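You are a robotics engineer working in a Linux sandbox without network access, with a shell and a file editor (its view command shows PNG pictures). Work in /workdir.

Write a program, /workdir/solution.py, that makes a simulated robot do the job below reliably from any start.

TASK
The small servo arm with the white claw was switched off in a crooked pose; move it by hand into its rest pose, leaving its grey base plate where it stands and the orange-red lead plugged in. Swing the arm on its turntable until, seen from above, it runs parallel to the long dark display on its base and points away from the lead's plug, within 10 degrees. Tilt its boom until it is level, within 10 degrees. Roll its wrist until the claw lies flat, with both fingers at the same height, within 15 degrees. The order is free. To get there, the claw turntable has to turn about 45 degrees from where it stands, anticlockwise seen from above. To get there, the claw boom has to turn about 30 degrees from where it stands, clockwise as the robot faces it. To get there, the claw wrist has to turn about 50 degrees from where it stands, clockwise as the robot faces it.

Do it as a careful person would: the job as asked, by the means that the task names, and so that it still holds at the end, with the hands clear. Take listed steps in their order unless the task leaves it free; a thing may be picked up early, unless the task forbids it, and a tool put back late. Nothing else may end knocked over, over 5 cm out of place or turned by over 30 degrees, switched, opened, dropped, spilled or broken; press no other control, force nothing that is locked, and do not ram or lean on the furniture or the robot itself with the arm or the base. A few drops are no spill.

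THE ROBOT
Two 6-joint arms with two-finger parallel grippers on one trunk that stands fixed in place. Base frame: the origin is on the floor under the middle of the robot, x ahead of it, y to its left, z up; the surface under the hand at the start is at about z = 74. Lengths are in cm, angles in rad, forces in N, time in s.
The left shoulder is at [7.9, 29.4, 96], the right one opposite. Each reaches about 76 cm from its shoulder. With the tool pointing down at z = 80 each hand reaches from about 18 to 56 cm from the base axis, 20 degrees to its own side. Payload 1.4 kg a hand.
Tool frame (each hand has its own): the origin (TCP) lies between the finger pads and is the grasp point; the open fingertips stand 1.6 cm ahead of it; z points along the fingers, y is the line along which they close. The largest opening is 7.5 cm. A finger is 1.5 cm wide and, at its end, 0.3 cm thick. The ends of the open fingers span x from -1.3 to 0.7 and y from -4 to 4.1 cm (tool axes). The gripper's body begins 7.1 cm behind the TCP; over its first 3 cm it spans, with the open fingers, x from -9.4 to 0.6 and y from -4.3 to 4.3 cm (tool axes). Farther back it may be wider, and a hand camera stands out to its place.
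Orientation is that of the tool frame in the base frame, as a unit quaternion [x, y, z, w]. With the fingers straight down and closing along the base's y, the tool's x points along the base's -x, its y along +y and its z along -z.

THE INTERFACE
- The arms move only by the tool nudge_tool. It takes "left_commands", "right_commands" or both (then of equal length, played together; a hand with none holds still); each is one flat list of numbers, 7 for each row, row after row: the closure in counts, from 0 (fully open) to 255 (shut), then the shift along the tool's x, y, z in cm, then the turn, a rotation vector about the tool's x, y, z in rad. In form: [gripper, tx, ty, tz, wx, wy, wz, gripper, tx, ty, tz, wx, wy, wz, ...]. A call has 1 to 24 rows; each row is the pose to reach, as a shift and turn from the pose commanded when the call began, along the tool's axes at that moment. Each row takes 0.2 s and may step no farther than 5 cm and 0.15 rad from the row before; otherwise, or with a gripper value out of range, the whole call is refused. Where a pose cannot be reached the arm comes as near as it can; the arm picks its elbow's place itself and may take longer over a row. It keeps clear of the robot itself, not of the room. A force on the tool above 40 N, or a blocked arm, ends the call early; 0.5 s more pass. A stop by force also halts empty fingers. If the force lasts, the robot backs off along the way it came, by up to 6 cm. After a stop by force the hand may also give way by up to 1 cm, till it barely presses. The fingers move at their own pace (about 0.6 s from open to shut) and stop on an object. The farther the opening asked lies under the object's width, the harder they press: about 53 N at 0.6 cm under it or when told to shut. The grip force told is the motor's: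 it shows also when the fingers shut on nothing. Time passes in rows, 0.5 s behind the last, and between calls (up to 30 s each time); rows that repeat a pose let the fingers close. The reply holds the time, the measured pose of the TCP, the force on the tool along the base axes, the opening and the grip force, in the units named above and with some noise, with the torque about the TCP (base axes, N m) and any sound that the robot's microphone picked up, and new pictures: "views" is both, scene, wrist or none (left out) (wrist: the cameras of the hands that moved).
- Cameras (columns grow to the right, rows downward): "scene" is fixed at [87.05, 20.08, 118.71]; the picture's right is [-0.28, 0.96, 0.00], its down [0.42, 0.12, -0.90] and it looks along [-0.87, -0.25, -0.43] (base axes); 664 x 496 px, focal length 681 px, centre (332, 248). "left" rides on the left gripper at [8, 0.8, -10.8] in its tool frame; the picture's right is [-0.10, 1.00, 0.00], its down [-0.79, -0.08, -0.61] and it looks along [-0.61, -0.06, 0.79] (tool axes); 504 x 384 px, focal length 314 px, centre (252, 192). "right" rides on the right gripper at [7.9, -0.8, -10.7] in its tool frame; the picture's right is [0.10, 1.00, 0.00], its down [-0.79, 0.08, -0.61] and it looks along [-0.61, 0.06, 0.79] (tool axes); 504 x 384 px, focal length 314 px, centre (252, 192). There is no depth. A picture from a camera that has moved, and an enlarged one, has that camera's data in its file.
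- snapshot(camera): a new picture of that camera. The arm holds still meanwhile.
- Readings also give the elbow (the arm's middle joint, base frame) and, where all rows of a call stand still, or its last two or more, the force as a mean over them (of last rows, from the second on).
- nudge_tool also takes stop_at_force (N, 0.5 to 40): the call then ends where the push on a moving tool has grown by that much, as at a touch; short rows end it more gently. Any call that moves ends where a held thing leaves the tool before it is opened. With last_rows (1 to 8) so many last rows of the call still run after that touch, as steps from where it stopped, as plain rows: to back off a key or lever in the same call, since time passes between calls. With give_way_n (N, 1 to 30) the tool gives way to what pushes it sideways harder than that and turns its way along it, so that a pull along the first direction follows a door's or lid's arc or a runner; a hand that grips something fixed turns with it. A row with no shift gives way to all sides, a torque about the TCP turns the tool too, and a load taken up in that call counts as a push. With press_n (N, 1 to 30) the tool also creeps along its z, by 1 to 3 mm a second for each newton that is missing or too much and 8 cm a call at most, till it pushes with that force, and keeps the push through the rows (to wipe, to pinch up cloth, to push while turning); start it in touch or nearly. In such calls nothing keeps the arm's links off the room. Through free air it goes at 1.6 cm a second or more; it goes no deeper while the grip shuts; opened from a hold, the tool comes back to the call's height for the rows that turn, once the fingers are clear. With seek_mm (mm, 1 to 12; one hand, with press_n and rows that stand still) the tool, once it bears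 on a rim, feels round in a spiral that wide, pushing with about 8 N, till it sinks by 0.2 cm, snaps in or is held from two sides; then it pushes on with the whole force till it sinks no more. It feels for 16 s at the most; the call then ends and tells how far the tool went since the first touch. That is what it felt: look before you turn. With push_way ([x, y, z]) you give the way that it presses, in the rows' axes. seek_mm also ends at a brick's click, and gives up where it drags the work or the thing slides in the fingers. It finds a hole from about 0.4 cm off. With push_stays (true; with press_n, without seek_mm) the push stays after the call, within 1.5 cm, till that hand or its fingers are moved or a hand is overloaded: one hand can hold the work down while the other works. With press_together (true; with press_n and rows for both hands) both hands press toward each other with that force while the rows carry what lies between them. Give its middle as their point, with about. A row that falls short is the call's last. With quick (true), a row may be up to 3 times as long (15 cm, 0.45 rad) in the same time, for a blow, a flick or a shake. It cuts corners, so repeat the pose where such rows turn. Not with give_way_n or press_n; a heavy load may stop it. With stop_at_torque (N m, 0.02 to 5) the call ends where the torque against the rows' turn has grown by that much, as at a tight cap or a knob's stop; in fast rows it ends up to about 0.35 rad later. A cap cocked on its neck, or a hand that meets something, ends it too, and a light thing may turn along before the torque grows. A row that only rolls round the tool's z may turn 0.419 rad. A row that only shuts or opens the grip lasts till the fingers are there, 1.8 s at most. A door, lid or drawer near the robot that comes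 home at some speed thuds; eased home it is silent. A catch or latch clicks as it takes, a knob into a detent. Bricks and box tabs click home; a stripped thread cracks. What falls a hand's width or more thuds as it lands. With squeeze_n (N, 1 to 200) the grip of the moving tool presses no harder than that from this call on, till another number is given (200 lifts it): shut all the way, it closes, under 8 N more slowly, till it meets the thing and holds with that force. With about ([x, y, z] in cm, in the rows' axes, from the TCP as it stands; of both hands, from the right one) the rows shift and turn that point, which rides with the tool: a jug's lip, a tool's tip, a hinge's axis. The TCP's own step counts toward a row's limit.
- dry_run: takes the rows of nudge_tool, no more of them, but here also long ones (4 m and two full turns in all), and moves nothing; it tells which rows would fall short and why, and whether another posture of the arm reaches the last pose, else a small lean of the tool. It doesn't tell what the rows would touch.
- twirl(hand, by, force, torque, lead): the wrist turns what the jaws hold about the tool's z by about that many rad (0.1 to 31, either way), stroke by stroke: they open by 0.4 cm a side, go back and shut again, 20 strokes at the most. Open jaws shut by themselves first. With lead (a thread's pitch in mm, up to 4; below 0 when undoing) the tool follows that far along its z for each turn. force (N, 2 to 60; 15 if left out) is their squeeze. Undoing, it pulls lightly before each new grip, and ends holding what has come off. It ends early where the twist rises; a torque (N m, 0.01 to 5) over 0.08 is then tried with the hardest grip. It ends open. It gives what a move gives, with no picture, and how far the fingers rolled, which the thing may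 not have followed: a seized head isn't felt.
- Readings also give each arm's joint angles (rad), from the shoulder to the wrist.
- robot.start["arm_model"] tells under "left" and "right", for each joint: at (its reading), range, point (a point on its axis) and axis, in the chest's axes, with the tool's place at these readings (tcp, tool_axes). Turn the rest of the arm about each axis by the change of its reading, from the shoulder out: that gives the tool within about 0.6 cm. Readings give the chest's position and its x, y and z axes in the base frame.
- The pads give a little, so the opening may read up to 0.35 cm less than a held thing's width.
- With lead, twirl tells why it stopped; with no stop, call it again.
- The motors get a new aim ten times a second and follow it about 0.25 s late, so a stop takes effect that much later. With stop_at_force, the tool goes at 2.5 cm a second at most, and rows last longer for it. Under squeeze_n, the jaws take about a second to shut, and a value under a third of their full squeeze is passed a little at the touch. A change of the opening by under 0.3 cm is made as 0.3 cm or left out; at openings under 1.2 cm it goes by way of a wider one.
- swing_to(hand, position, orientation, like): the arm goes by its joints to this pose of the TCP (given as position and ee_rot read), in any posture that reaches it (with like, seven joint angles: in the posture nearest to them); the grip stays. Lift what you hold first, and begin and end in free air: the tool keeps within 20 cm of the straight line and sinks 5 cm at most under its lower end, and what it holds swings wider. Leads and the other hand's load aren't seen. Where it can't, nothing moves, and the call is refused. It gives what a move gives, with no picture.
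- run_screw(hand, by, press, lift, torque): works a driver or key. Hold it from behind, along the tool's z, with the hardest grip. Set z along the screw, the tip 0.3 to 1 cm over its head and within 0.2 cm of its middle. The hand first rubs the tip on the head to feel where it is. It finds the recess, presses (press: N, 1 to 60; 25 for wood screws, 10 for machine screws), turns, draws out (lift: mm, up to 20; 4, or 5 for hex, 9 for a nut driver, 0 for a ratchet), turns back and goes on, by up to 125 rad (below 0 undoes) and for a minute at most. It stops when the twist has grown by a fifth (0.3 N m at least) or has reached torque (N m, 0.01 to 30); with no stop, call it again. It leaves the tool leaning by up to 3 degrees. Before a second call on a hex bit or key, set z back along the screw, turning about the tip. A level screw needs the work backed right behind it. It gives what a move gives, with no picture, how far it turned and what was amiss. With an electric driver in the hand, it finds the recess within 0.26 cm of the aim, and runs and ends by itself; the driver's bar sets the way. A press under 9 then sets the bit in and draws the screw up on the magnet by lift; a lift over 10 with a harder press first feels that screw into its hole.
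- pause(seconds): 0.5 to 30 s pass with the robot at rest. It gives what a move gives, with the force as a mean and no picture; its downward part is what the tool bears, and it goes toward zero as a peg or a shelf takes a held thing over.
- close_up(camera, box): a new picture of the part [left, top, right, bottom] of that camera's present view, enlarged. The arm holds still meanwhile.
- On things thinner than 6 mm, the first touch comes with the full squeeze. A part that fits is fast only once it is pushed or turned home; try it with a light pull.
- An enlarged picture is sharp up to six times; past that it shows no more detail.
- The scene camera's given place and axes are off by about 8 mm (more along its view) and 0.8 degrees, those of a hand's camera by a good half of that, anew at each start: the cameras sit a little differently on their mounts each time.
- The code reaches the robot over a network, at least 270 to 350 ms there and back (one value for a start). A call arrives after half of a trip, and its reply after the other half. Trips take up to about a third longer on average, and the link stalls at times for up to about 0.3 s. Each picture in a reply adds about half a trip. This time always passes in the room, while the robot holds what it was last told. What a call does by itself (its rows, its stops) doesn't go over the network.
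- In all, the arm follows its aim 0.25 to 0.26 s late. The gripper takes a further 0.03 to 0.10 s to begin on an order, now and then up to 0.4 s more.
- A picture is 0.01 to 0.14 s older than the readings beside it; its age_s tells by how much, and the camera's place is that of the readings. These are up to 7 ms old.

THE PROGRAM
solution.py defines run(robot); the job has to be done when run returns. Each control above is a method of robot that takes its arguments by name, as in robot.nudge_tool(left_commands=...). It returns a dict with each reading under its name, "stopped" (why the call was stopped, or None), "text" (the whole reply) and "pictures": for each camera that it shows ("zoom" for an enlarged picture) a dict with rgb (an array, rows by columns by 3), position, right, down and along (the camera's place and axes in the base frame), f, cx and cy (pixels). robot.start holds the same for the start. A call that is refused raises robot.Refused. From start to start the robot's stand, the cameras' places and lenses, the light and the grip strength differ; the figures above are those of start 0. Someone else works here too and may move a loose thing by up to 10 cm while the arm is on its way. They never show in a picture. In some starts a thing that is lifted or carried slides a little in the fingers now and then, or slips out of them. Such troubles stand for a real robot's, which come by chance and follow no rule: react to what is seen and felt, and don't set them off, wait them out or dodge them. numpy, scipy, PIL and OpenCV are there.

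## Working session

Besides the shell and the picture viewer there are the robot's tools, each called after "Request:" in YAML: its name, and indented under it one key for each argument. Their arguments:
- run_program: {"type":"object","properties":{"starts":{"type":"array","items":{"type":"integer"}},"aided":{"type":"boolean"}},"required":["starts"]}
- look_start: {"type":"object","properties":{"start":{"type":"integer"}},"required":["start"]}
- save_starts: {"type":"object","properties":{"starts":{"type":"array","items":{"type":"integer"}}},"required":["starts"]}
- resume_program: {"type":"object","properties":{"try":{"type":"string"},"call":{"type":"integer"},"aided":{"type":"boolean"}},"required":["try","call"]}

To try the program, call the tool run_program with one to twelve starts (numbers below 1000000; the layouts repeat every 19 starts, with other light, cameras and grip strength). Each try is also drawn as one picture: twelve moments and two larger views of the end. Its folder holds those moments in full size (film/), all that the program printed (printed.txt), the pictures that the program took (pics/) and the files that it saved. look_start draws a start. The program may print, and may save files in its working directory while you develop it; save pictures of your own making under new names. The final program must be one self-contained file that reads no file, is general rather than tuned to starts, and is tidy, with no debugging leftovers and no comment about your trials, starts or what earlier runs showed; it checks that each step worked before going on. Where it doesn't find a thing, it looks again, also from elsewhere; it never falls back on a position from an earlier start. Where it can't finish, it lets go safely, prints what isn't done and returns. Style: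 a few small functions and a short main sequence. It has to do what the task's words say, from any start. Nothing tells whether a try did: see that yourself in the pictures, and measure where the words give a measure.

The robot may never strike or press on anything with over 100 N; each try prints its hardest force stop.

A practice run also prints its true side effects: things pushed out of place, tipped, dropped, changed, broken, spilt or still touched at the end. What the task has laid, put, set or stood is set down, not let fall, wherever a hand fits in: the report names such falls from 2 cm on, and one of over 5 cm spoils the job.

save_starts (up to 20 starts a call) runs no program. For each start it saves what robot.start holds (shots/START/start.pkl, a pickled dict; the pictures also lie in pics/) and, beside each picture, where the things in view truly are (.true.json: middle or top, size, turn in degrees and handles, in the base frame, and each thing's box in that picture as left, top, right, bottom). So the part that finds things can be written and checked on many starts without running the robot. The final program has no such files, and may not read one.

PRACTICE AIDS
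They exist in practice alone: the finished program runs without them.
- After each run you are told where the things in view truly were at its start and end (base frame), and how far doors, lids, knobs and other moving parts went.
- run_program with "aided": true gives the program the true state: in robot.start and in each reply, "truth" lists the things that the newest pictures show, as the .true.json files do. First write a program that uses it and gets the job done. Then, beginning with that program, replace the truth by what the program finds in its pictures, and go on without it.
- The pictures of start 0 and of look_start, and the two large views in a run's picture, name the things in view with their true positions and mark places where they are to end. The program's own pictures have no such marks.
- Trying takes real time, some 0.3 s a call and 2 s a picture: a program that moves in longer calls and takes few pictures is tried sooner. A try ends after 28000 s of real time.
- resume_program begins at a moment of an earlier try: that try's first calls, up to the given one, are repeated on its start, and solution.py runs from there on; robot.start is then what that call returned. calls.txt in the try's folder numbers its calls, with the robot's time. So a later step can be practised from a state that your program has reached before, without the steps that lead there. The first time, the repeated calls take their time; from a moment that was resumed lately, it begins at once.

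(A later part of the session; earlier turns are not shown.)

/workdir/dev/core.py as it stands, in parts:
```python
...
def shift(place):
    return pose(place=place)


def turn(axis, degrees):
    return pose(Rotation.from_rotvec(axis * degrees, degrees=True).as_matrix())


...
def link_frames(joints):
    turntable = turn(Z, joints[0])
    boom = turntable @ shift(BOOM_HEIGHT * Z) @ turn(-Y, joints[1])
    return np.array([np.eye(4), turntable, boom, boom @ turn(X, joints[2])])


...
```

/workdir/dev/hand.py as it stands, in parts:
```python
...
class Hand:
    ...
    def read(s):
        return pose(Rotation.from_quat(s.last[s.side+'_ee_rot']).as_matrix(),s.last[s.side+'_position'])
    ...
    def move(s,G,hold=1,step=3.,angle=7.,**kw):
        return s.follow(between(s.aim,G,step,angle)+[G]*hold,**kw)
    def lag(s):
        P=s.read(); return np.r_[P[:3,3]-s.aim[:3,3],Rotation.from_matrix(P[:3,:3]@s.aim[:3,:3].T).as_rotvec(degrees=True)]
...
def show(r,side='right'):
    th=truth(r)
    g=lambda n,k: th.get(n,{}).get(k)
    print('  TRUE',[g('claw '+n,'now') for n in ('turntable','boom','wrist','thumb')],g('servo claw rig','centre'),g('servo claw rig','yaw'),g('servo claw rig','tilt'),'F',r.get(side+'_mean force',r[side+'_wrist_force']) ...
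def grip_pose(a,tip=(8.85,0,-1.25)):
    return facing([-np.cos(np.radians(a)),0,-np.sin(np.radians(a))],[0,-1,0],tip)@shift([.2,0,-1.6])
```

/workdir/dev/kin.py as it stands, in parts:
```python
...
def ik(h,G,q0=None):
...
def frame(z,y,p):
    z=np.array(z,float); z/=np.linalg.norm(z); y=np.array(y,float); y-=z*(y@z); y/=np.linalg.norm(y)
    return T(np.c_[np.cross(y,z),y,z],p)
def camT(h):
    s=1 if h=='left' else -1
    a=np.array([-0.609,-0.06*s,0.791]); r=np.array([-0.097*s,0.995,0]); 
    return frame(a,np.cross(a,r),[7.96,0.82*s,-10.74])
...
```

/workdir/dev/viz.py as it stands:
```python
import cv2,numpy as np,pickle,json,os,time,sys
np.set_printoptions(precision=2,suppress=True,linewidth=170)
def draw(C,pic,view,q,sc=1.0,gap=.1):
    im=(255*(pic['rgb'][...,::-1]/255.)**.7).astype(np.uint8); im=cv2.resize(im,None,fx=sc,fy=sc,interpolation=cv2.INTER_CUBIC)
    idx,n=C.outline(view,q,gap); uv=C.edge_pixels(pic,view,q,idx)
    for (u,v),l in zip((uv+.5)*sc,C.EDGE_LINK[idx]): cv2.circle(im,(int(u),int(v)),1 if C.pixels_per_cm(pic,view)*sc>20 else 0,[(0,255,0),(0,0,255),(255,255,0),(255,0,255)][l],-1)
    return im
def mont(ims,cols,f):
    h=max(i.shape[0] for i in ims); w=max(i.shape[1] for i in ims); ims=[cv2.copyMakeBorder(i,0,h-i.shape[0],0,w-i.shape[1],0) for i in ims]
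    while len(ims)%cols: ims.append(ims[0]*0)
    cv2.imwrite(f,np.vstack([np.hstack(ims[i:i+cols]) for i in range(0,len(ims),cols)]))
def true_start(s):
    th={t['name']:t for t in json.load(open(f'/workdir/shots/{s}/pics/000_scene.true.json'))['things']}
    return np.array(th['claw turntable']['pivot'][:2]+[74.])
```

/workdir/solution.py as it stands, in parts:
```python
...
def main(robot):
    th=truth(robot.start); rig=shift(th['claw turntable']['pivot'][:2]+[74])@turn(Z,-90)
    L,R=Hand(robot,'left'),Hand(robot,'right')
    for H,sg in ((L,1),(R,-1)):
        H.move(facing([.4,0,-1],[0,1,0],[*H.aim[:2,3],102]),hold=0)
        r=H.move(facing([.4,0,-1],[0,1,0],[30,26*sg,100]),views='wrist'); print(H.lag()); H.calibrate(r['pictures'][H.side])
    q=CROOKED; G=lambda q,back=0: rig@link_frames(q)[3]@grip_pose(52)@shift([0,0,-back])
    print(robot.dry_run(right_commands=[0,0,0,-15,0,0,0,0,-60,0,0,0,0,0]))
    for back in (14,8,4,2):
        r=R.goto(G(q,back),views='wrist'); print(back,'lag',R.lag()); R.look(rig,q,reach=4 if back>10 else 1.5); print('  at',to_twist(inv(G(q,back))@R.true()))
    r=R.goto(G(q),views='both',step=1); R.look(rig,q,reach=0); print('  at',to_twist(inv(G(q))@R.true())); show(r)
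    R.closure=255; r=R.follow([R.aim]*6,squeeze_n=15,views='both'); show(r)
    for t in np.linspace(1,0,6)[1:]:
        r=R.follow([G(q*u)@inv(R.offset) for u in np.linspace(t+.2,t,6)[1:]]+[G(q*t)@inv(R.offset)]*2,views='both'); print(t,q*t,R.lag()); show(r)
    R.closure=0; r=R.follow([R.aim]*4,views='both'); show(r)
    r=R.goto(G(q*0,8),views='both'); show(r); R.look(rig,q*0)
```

Request:
run_program:
  starts: [3]
  aided: true

```text
start 3: the program ran to its end; ended at 40 s after 18 calls; force stops 0; side effects: none; picture: runs/006_start3/film.png
truly, at the start (base frame, cm): claw turntable middle [44.7, 5.3, 81.5], turned to -45.0 degrees (shut -75.0, open 75.0); claw boom middle [41.5, 2.8, 84.9], turned to 29.9 degrees (shut -25.0, open 50.0); claw wrist middle [38.8, -1.9, 86.6], turned to 50.0 degrees (shut -75.0, open 75.0); claw thumb middle [37.9, -3.7, 91.0], turned to 17.5 degrees (shut 0.0, open 35.0); claw finger middle [35.0, -2.9, 88.3], turned to 17.5 degrees (shut 0.0, open 35.0); servo lead rig plug middle [47.1, 10.2, 76.2], turned -90.0 degrees; servo claw rig middle [45.0, 5.0, 76.5], turned -90.0 degrees; claw knob middle [53.3, 29.4, 76.9], turned to 0.0 degrees (shut -150.0, open 150.0); tilt knob middle [51.3, 31.9, 76.9], turned to -50.0 degrees (shut -150.0, open 150.0); roll knob middle [49.4, 34.4, 76.9], turned to -0.0 degrees (shut -150.0, open 150.0); pan knob middle [47.4, 36.9, 76.9], turned to 0.0 degrees (shut -150.0, open 150.0); knob board middle [52.2, 33.7, 76.0], turned -52.0 degrees; servo lead middle [60.1, 26.6, 76.0]; crocodile clip middle [55.0, 41.2, 80.0], turned -142.0 degrees; claw wire middle [56.6, 39.4, 79.8]; roll wire middle [55.3, 41.6, 79.3]
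truly, at the end (base frame, cm): claw turntable middle [44.6, 5.0, 81.5], turned to -3.5 degrees (shut -75.0, open 75.0); claw boom middle [43.8, 0.4, 82.8], turned to 3.0 degrees (shut -25.0, open 50.0); claw wrist middle [43.7, -5.0, 82.0], turned to -2.3 degrees (shut -75.0, open 75.0); claw finger middle [42.2, -8.7, 83.6], turned to 17.4 degrees (shut 0.0, open 35.0); claw thumb middle [46.1, -8.9, 83.5], turned to 17.4 degrees (shut 0.0, open 35.0); servo claw rig middle [45.0, 5.0, 76.5], turned -90.0 degrees; servo lead rig plug middle [47.1, 10.2, 76.2], turned -90.0 degrees; pan knob middle [47.4, 36.9, 76.9], turned to 0.0 degrees (shut -150.0, open 150.0); roll knob middle [49.4, 34.4, 76.9], turned to -0.0 degrees (shut -150.0, open 150.0); tilt knob middle [51.3, 31.9, 76.9], turned to -50.0 degrees (shut -150.0, open 150.0); green test lead middle [73.1, -1.0, 76.3]; claw knob middle [53.3, 29.4, 76.9], turned to 0.0 degrees (shut -150.0, open 150.0); knob board middle [52.2, 33.7, 76.0], turned -52.0 degrees; crocodile clip middle [55.0, 41.2, 80.0], turned -142.0 degrees; claw wire middle [56.6, 39.4, 79.8]; roll wire middle [55.3, 41.6, 79.3]
truly, parts that move: claw turntable turns from -75 (shut) to 75 (open) degrees: -45 at the start, -45.6 to -3.2 on the way, -3.5 at the end; claw boom turns from -25 (shut) to 50 (open) degrees: 29.9 at the start, 2.9 to 29.9 on the way, 3 at the end; claw wrist turns from -75 (shut) to 75 (open) degrees: 50 at the start, -2.4 to 50 on the way, -2.3 at the end; claw thumb turns from 0 (shut) to 35 (open) degrees: 17.5 at the start, 17.4 to 17.5 on the way, 17.4 at the end; claw finger turns from 0 (shut) to 35 (open) degrees: 17.5 at the start, 17.4 to 17.5 on the way, 17.4 at the end; claw knob turns from -150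 (shut) to 150 (open) degrees: 0 at the start, 0 to 0 on the way, 0 at the end; tilt knob turns from -150 (shut) to 150 (open) degrees: -50 at the start, -50 to -50 on the way, -50 at the end; roll knob turns from -150 (shut) to 150 (open) degrees: -0 at the start, -0 to -0 on the way, -0 at the end
], 'pictures': {}}
14 lag [-0.19 -0.21  0.04  0.93  0.18 -0.32]
  look q [-44.78  29.4   51.12] [0.93 0.85 1.71] match [0.48 0.61 0.57 0.53] offset [ 0.88 -0.99  0.95  1.77  2.64 -3.35]
  at [ 1.14 -0.9   0.87  1.3   2.2  -2.57]
8 lag [ 0.1   0.14  0.68  0.64 -0.59 -0.19]
  look q [-44.75  29.89  50.3 ] [0.93 0.86 1.47] match [0.51 0.45 0.64 0.59] offset [ 0.81 -0.93  0.9   1.05  2.97 -3.76]
  at [-0.2  -0.44 -0.53 -0.35 -0.15  0.24]
4 lag [-0.01  0.29  0.63  0.84 -0.52 -0.31]
  look q [-44.81  30.65  49.81] [1.36 1.01 1.44] match [0.46 0.66 0.84 0.51] offset [ 0.83 -0.89  0.66  1.33  3.38 -4.68]
  at [-0.21 -0.31 -0.78  0.52 -0.07 -0.03]
2 lag [-0.05  0.1   0.55  0.53 -0.71 -0.09]
  look q [-44.34  30.75  50.47] [1.62 1.12 1.26] match [0.29 0.66 0.72 0.5 ] offset [ 0.71 -0.97  0.93  0.7   3.33 -4.78]
  at [-0.18 -0.39 -0.2  -0.09 -0.54  0.44]
  look q [-44.15  31.1   50.63] [1.56 1.53 1.22] match [0.33 0.91 0.88 0.46] offset [ 0.68 -0.99  0.91  0.68  3.2  -5.21]
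  at [-0.2  -0.35 -0.67  0.28 -1.02  0.37]
  TRUE [-45.0, 29.9, 50.0, 17.5] [45.0, 5.0, 76.5] -90.0 0 F [-0.6, 0.4, 1.8] M [0.0, 0.0, -0.01] w 7.5 0.1 []
  TRUE [-45.6, 29.2, 50.0, 17.5] [45.0, 5.0, 76.5] -90.0 0 F [-1.51, -2.27, 0.54] M [-0.02, -0.06, -0.01] w 4.35 13.0 []
0.8 [-36.  24.  40.] [ 0.03  0.32  0.35 -0.   -0.83 -0.2 ]
  TRUE [-37.2, 22.9, 40.3, 17.5] [45.0, 5.0, 76.5] -90.0 0 F [0.74, 3.84, 1.46] M [-0.01, -0.07, 0.03] w 4.38 14.9 []
0.6 [-27.  18.  30.] [ 0.22  0.37  0.26  0.59 -0.61 -0.39]
  TRUE [-28.3, 16.1, 28.9, 17.5] [45.0, 5.0, 76.5] -90.0 0 F [1.94, 4.45, 1.0] M [0.0, -0.04, -0.03] w 4.38 14.3 []
0.3999999999999999 [-18.  12.  20.] [ 0.27  0.46  0.23  0.91 -0.66 -0.24]
  TRUE [-20.1, 10.3, 17.9, 17.5] [45.0, 5.0, 76.5] -90.0 0 F [1.6, 2.93, 0.12] M [-0.1, -0.05, -0.08] w 4.38 14.6 []
0.19999999999999996 [-9.  6. 10.] [ 0.26  0.5   0.61  1.04 -1.44  0.1 ]
  TRUE [-12.0, 7.9, 8.5, 17.5] [45.0, 5.0, 76.5] -90.0 0 F [-3.46, 0.3, 0.1] M [-0.12, 0.02, -0.04] w 4.35 13.7 []
0.0 [-0.  0.  0.] [ 0.21  0.44  0.4   0.61 -1.43 -0.38]
  TRUE [-3.3, 3.1, -2.3, 17.5] [45.0, 5.0, 76.5] -90.0 0 F [-5.95, 0.06, 0.37] M [-0.07, -0.03, -0.11] w 4.35 13.4 []
  TRUE [-3.2, 2.9, -2.4, 17.5] [45.0, 5.0, 76.5] -90.0 0 F [1.16, 0.84, 0.05] M [0.01, 0.01, 0.0] w 7.45 0.1 []
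  TRUE [-3.5, 3.0, -2.3, 17.4] [45.0, 5.0, 76.5] -90.0 0 F [-0.6, 0.8, -1.8] M [-0.08, -0.05, -0.03] w 7.45 0.1 []
  look q [1.04 1.93 0.33] [2.48 1.62 1.57] match [0.12 0.68 0.39 0.45] offset [ 0.93 -1.19  0.26 -2.87  2.67 -4.24]
```

```bash
cd /workdir; head -c 1500 runs/006_start3/printed.txt; cd dev; cat > showfits.py <<'E'
from viz import *
import core as C
L=pickle.load(open(f'../runs/{sys.argv[1]}/log.pkl','rb'))
mont([draw(C,l[1],l[2],l[3],1.3) for l in L if l[0]=='fit'],3,'../view/a.png')
E
python3 showfits.py 006_start3
```

```text
[-0.06  0.06 -0.2   0.41  0.48  0.31]
tips [151.21 169.5  359.77  93.5 ] mount [-2.09 -0.39  1.88] res [ -2.59 -29.05   2.49  27.9 ]
[-0.19  0.14  0.07 -0.03  0.24 -0.47]
tips [165.54 155.5  328.91 168.5 ] mount [ 0.78  0.16 -0.5 ] res [ 0.01 -0.17 -0.01  0.18]
{'stopped': None, 'text': 'right hand would fall short: row 1, 2 (row 1: joint 4 at its end (1 is at the shoulder); short by 3.2 cm and 0.0 rad; no clear posture reaches the last pose from here)', 'right hand would fall short': 'row 1, 2 (row 1: joint 4 at its end (1 is at the shoulder); short by 3.2 cm and 0.0 rad; no clear posture reaches the last pose from here)', 'truth': [{'name': 'claw turntable', 'centre': [44.7, 5.3, 81.5], 'moves': 'turns', 'axis': [0.0, 0.0, 1.0], 'pivot': [45.0, 5.0, 79.0], 'now': -45.0, 'shut_open': [-75.0, 75.0]}, {'name': 'claw boom', 'centre': [41.5, 2.8, 84.9], 'moves': 'turns', 'axis': [-0.71, 0.71, 0.0], 'pivot': [45.0, 5.0, 82.6], 'now': 29.9, 'shut_open': [-25.0, 50.0]}, {'name': 'claw wrist', 'centre': [38.8, -1.9, 86.6], 'moves': 'turns', 'axis': [-0.61, -0.61, 0.5], 'pivot': [45.0, 5.0, 82.6], 'now': 50.0, 'shut_open': [-75.0, 75.0]}, {'name': 'claw thumb', 'centre': [37.9, -3.7, 91.0], 'moves': 'turns', 'axis': [-0.31, 0.77, 0.56], 'pivot':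 [39.2, -1.7, 88.6], 'now': 17.5, 'shut_open': [0.0, 35.0]}, {'name': 'claw finger', 'centre': [35.0, -2.9, 88.3], 'moves': 'turns', 'axis': [0.31, -0.77, -0.56], 'pivot': [37.8, -1.3, 87.2], 'now': 17.5, 'shut_open': [0.0, 35.0]}, {'name': 'p
```

View /workdir/runs/006_start3/film.png

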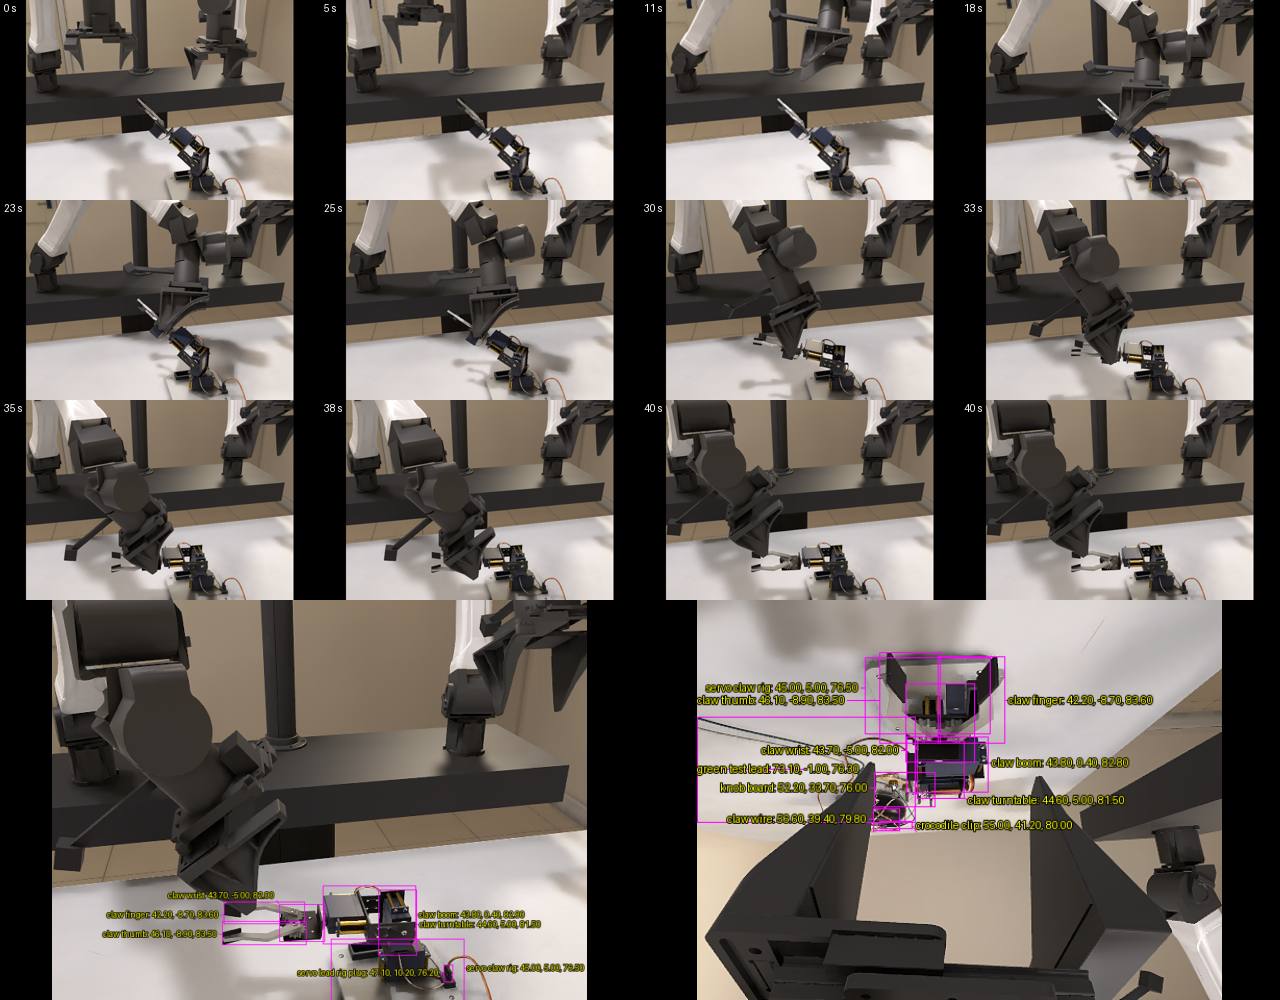

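View /workdir/view/a.png

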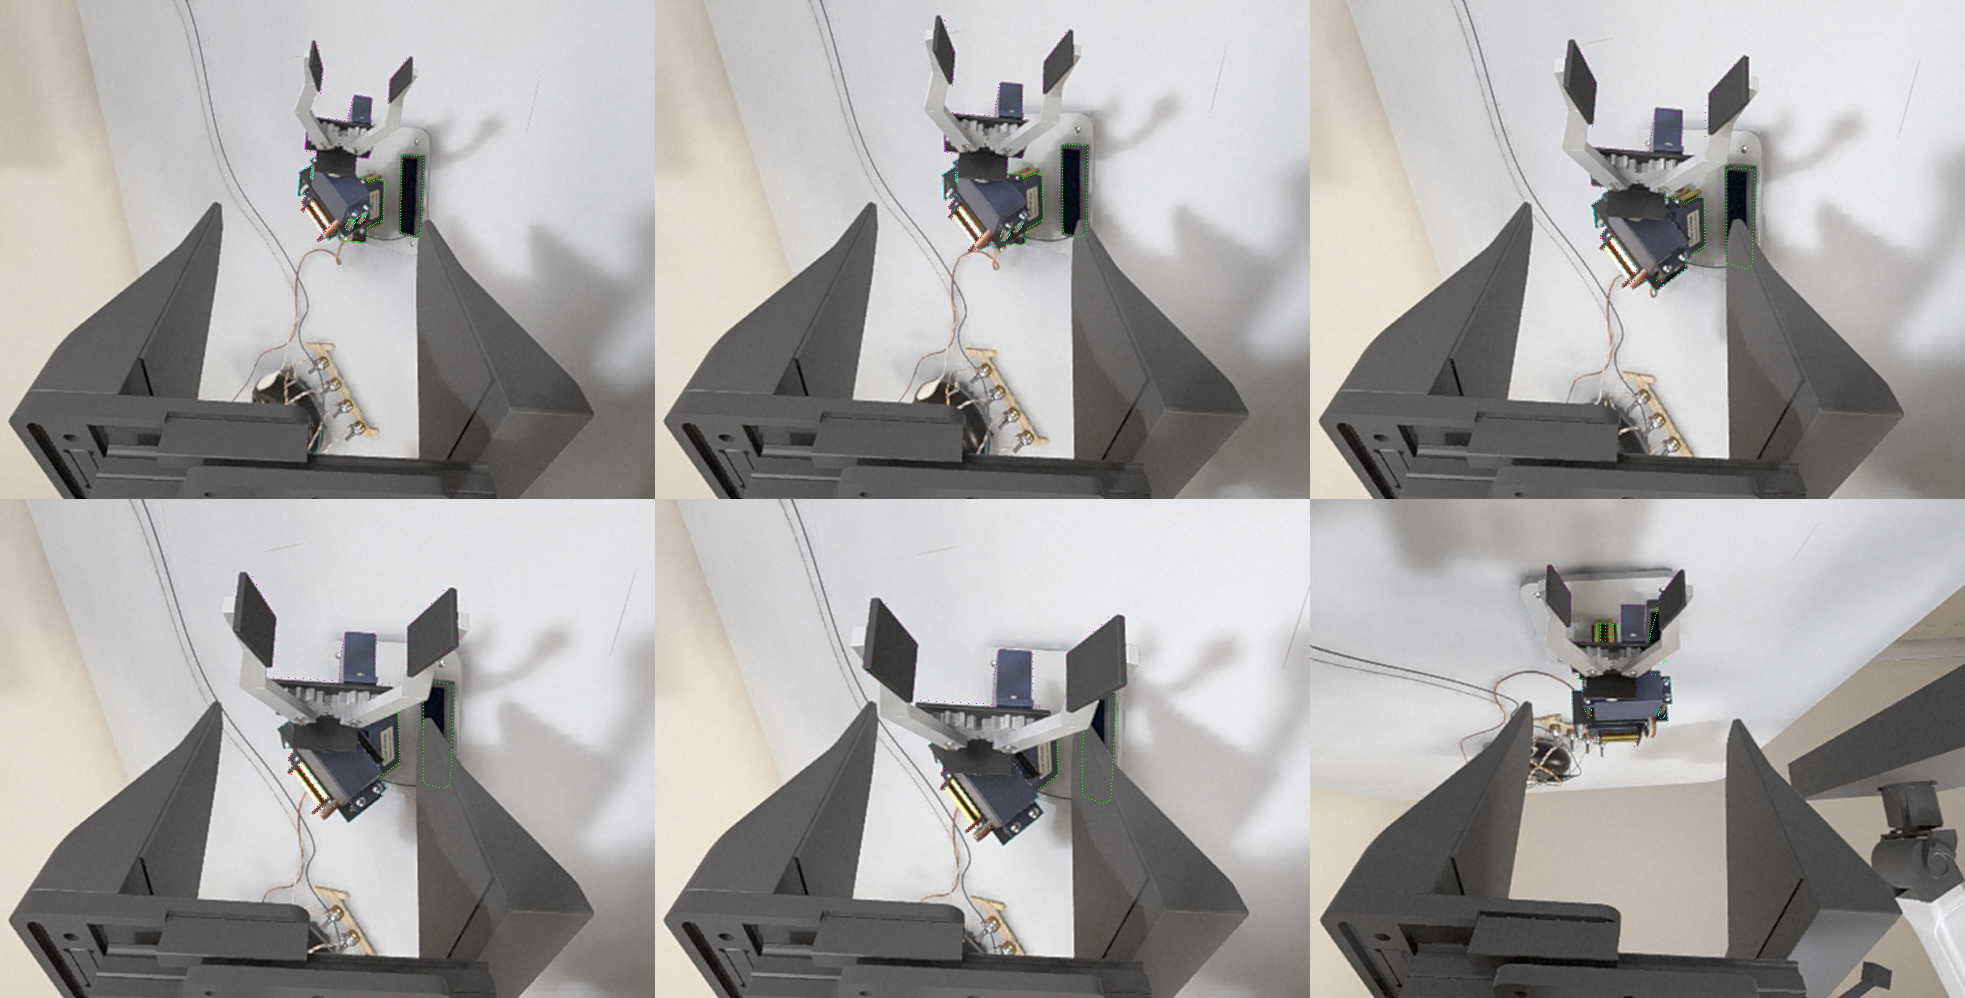

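```bash
cd /workdir; python3 - <<'E'
s=open('solution.py').read()
s=s.replace("    print(robot.dry_run(right_commands=[0,0,0,-15,0,0,0,0,-60,0,0,0,0,0]))\n","")
s=s.replace("(14,8,4,2)","(14,5)")
s=s.replace("np.linspace(1,0,6)[1:]","np.linspace(1,0,6)[1:]").replace(",views='both'); print(t,q*t,R.lag()); show(r)",",views='scene' if t==0 else 'none')")
s=s.replace("    R.closure=0;","""    show(r); A=R.aim
    for d in (.5,1,1.5,2,3,0,-1,-2,-3):
        r=R.move(shift([0,-d,0])@A,step=.3,hold=3,views='scene'); print(d,R.lag()); show(r)
    R.closure=0;""")
open('solution.py','w').write(s)
E
```

```text
(no output)
```

Request:
run_program:
  starts: [21]
  aided: true

```text
start 21: the program ran to its end; ended at 58 s after 24 calls; force stops 0; side effects: none; picture: runs/007_start21/film.png
truly, at the start (base frame, cm): claw turntable middle [49.7, 5.2, 81.5], turned to -45.0 degrees (shut -75.0, open 75.0); claw boom middle [46.5, 2.8, 84.9], turned to 29.9 degrees (shut -25.0, open 50.0); claw wrist middle [43.8, -1.9, 86.6], turned to 50.0 degrees (shut -75.0, open 75.0); claw finger middle [40.0, -3.0, 88.3], turned to 17.5 degrees (shut 0.0, open 35.0); claw thumb middle [42.9, -3.7, 91.0], turned to 17.5 degrees (shut 0.0, open 35.0); servo claw rig middle [50.0, 5.0, 76.5], turned -90.0 degrees; servo lead rig plug middle [52.1, 10.2, 76.2], turned -90.0 degrees; roll knob middle [54.4, 34.4, 76.9], turned to -0.0 degrees (shut -150.0, open 150.0); pan knob middle [52.4, 36.9, 76.9], turned to 0.0 degrees (shut -150.0, open 150.0); knob board middle [57.2, 33.7, 76.0], turned -52.0 degrees; servo lead middle [65.1, 26.6, 76.0]; crocodile clip middle [60.0, 41.2, 80.0], turned -142.0 degrees; claw wire middle [61.6, 39.4, 79.8]
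truly, at the end (base frame, cm): claw turntable middle [49.6, 5.0, 81.5], turned to -3.6 degrees (shut -75.0, open 75.0); claw boom middle [48.8, 0.4, 82.1], turned to -6.6 degrees (shut -25.0, open 50.0); claw wrist middle [48.8, -4.8, 80.3], turned to 0.8 degrees (shut -75.0, open 75.0); claw thumb middle [51.1, -8.9, 81.3], turned to 17.5 degrees (shut 0.0, open 35.0); claw finger middle [47.2, -8.7, 81.2], turned to 17.5 degrees (shut 0.0, open 35.0); servo claw rig middle [50.0, 5.0, 76.5], turned -90.0 degrees; servo lead rig plug middle [52.1, 10.2, 76.2], turned -90.0 degrees; test cube middle [70.0, -28.5, 74.8], turned -78.0 degrees; green test lead middle [78.1, -1.0, 76.3]; pan knob middle [52.4, 36.9, 76.9], turned to 0.0 degrees (shut -150.0, open 150.0); roll knob middle [54.4, 34.4, 76.9], turned to -0.0 degrees (shut -150.0, open 150.0); white test lead middle [82.9, -3.9, 76.2]; tilt knob middle [56.4, 31.9, 76.9], turned to -50.0 degrees (shut -150.0, open 150.0); knob board middle [57.2, 33.7, 76.0], turned -52.0 degrees; claw knob middle [58.3, 29.4, 76.9], turned to 0.0 degrees (shut -150.0, open 150.0); screw dish middle [73.0, -36.0, 75.3], turned -90.0 degrees
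truly, parts that move: claw turntable turns from -75 (shut) to 75 (open) degrees: -45 at the start, -45.1 to 0.9 on the way, -3.6 at the end; claw boom turns from -25 (shut) to 50 (open) degrees: 29.9 at the start, -6.6 to 29.9 on the way, -6.6 at the end; claw wrist turns from -75 (shut) to 75 (open) degrees: 50 at the start, -0.7 to 50 on the way, 0.8 at the end; claw finger turns from 0 (shut) to 35 (open) degrees: 17.5 at the start, 17.5 to 17.5 on the way, 17.5 at the end; claw thumb turns from 0 (shut) to 35 (open) degrees: 17.5 at the start, 17.5 to 17.5 on the way, 17.5 at the end; roll knob turns from -150 (shut) to 150 (open) degrees: -0 at the start, -0 to -0 on the way, -0 at the end; pan knob turns from -150 (shut) to 150 (open) degrees: 0 at the start, 0 to 0 on the way, 0 at the end; tilt knob turns from -150 (shut) to 150 (open) degrees: -50 at the start, -50 to -50 on the way, -50 at the end
52 -0.14  0.01  1.85  0.01  0.4 ]
5 lag [ 0.01 -0.04  0.65  0.42 -0.56 -0.23]
  look q [-44.78  30.38  50.41] [1.2  1.03 1.48] match [0.44 0.65 0.65 0.47] offset [ 0.16 -0.13 -0.02  1.51  0.99 -1.13]
  at [-0.15 -0.56 -0.74 -0.27  0.45 -0.43]
  look q [-44.02  30.99  50.37] [1.56 1.48 1.11] match [0.31 0.88 0.84 0.51] offset [-0.   -0.27  0.13  1.22  0.96 -1.93]
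  at [-0.26 -0.5  -0.4   0.06 -0.25 -0.21]
  TRUE [-45.0, 29.9, 50.0, 17.5] [50.0, 5.0, 76.5] -90.0 0 F [0.3, 1.0, 2.8] M [-0.02, 0.0, -0.03] w 7.5 0.0 []
  TRUE [-45.1, 29.7, 50.0, 17.5] [50.0, 5.0, 76.5] -90.0 0 F [-1.37, -1.48, 0.43] M [0.08, -0.03, -0.01] w 4.4 10.6 []
  TRUE [-1.4, 1.1, -0.5, 17.5] [50.0, 5.0, 76.5] -90.0 0 F [-6.83, -1.66, 0.6] M [0.0, -0.03, -0.04] w 4.38 9.0 []
0.5 [ 0.18  0.69  0.64  0.55 -1.04  0.02]
  TRUE [-1.1, 1.0, -0.7, 17.5] [50.0, 5.0, 76.5] -90.0 0 F [-3.85, 0.66, 0.41] M [-0.13, -0.02, -0.12] w 4.38 9.7 []
1 [ 0.27  1.12  0.69  1.17 -1.21  0.21]
  TRUE [-0.8, 1.3, -0.6, 17.5] [50.0, 5.0, 76.5] -90.0 0 F [0.69, 3.07, 0.7] M [-0.11, 0.1, -0.16] w 4.38 9.3 []
1.5 [ 0.37  1.58  0.72  2.13 -1.56  0.93]
  TRUE [-0.1, 1.3, -0.1, 17.5] [50.0, 5.0, 76.5] -90.0 0 F [2.49, 4.56, 0.38] M [-0.14, 0.1, -0.16] w 4.38 9.3 []
2 [ 0.49  1.96  0.66  2.97 -1.85  1.24]
  TRUE [0.3, 1.1, 0.2, 17.5] [50.0, 5.0, 76.5] -90.0 0 F [4.45, 5.68, 0.33] M [-0.11, 0.06, -0.15] w 4.38 8.9 []
3 [ 0.58  2.55  0.6   4.04 -2.05  1.75]
  TRUE [0.9, 1.8, 0.4, 17.5] [50.0, 4.9, 76.7] -90.0 2 F [6.63, 6.91, 0.04] M [0.02, 0.04, -0.06] w 4.38 9.2 []
0 [ 0.17  0.4   0.78  1.66 -1.19  0.64]
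  TRUE [-0.5, 1.8, -0.3, 17.5] [50.0, 5.0, 76.5] -90.0 0 F [-6.83, -2.5, 0.66] M [0.15, -0.08, 0.09] w 4.4 9.7 []
-1 [-0.   -0.5   0.43 -0.04 -0.04 -0.13]
  TRUE [-1.6, -0.5, -0.3, 17.5] [50.0, 5.0, 76.5] -90.0 0 F [-7.32, -4.16, 0.83] M [0.16, -0.06, 0.08] w 4.37 16.0 []
-2 [-0.12 -1.37  0.19 -1.17  0.59 -0.66]
  TRUE [-2.1, -1.9, -0.1, 17.5] [50.0, 5.0, 76.5] -90.0 0 F [-7.02, -6.1, 1.19] M [0.13, -0.02, 0.12] w 4.35 15.5 []
-3 [-0.33 -2.13 -0.55 -2.92  1.7  -1.54]
  TRUE [-3.6, -6.6, 0.8, 17.5] [50.0, 5.0, 76.5] -90.0 0 F [-7.94, -7.3, 0.51] M [0.07, 0.03, 0.07] w 4.35 14.2 []
  TRUE [-3.6, -6.6, 0.8, 17.5] [50.0, 5.0, 76.5] -90.0 0 F [-5.1, -2.96, 0.23] M [-0.12, 0.01, 0.01] w 7.5 0.0 []
  TRUE [-3.6, -6.6, 0.8, 17.5] [50.0, 5.0, 76.5] -90.0 0 F [1.2, 0.9, -2.0] M [-0.03, -0.02, -0.04] w 7.5 0.0 []
  look q [-1.16  0.09  0.4 ] [1.41 2.12 2.17] match [0.33 0.61 0.45 0.15] offset [ 0.25 -0.31 -0.17 -0.48  1.45 -1.24]
```

```bash
cd /workdir/dev; cat > t_reach2.py <<'E'
from kin import *
import core as C
from hand import grip_pose
for a in (48,52):
  for o in ((45,5),(50,0),(50,5),(57,8),(55,-6),(39,0),(42,13),(48,-9),(36,6),(60,2)):
    rig=C.shift([*o,74])@C.turn(C.Z,-90); ms=[]; q=None
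    for t,back in ((0,18),(0,14),(.5,18),(1,18),(1,12),(1,0),(.5,0),(0,0)):
        G=rig@C.link_frames(C.CROOKED*t)[3]@grip_pose(a)@C.shift([0,0,-back])
        q,e,m=ik('right',G,q); ms.append(m if e<.05 else -e)
    print(a,o,np.array(ms))
def watch(h,eye,tg):
    d=np.array(tg,float)-eye
    return frame(d,[0,0,1],eye)@turn([1,0,0],-np.radians(15))@np.linalg.inv(camT(h))
for h,s in (('left',1),('right',-1)):
  for eye in ((27,33,106),(30,33,104),(26,28,106)):
    eye=np.array(eye)*[1,s,1]
    print(h,eye,[ (round(m if e<.05 else -e,2)) for tg in ((48,0),(45,-18),(45,18),(32,0),(62,0)) for q,e,m in [ik(h,watch(h,eye,[*tg,80]))]],watch(h,eye,[48,0,80])[:3,3])
E
OMP_NUM_THREADS=1 python3 t_reach2.py | sed 's/np.float64//g'
```

```text
48 (45, 5) [0.38 0.55 0.83 0.18 0.45 0.86 1.05 0.88]
48 (50, 0) [0.12 0.31 0.84 0.4  0.65 0.91 1.1  0.83]
48 (50, 5) [0.24 0.41 0.85 0.26 0.51 0.89 1.24 0.86]
48 (57, 8) [-1.17 -0.51  0.81  0.14  0.4   0.73  1.14  0.45]
48 (55, -6) [-1.92 -0.57  0.82  0.61  0.85  1.    1.05  0.54]
48 (39, 0) [0.33 0.53 0.72 0.16 0.44 0.84 0.71 0.86]
48 (42, 13) [ 0.61  0.76  0.8  -1.59  0.1   0.59  1.25  0.95]
48 (48, -9) [-0.6   0.13  0.76  0.53  0.81  0.93  0.85  0.59]
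48 (36, 6) [ 0.54  0.73  0.72 -0.37  0.25  0.77  0.82  0.93]
48 (60, 2) [-2.97 -2.16  0.81  0.43  0.64  0.93  1.15 -0.77]
52 (45, 5) [0.35 0.51 0.74 0.01 0.3  0.78 1.12 0.94]
52 (50, 0) [0.1  0.29 0.76 0.25 0.52 0.87 1.16 0.79]
52 (50, 5) [0.2  0.37 0.75 0.07 0.35 0.78 1.23 0.83]
52 (57, 8) [-1.71 -1.04  0.7  -1.14  0.05  0.54  1.04 -0.2 ]
52 (55, -6) [-1.92 -0.59  0.76  0.49  0.73  0.94  1.07  0.52]
52 (39, 0) [0.33 0.51 0.66 0.05 0.33 0.82 0.77 0.93]
52 (42, 13) [ 0.54  0.69  0.68 -3.24 -0.98  0.43  1.18  1.02]
52 (48, -9) [-0.39  0.15  0.72  0.43  0.71  0.92  0.89  0.62]
52 (36, 6) [ 0.51  0.69  0.64 -1.8   0.12  0.65  0.89  0.99]
52 (60, 2) [-3.33 -2.5   0.72  0.22  0.46  0.79  1.06 -1.09]
left [ 27  33 106] [(0.5), (0.4), (0.47), (0.3), (0.64)] [ 33.74  22.34 101.5 ]
left [ 30  33 104] [(0.56), (0.45), (0.53), (0.33), (0.72)] [36.05 21.84 99.73]
left [ 26  28 106] [(0.59), (0.56), (0.49), (0.41), (0.71)] [ 33.63  18.23 100.95]
right [ 27 -33 106] [(0.5), (0.47), (0.4), (0.3), (0.64)] [ 33.74 -22.34 101.5 ]
right [ 30 -33 104] [(0.56), (0.53), (0.45), (0.33), (0.72)] [ 36.05 -21.84  99.73]
right [ 26 -28 106] [(0.59), (0.49), (0.56), (0.41), (0.71)] [ 33.63 -18.23 100.95]
```

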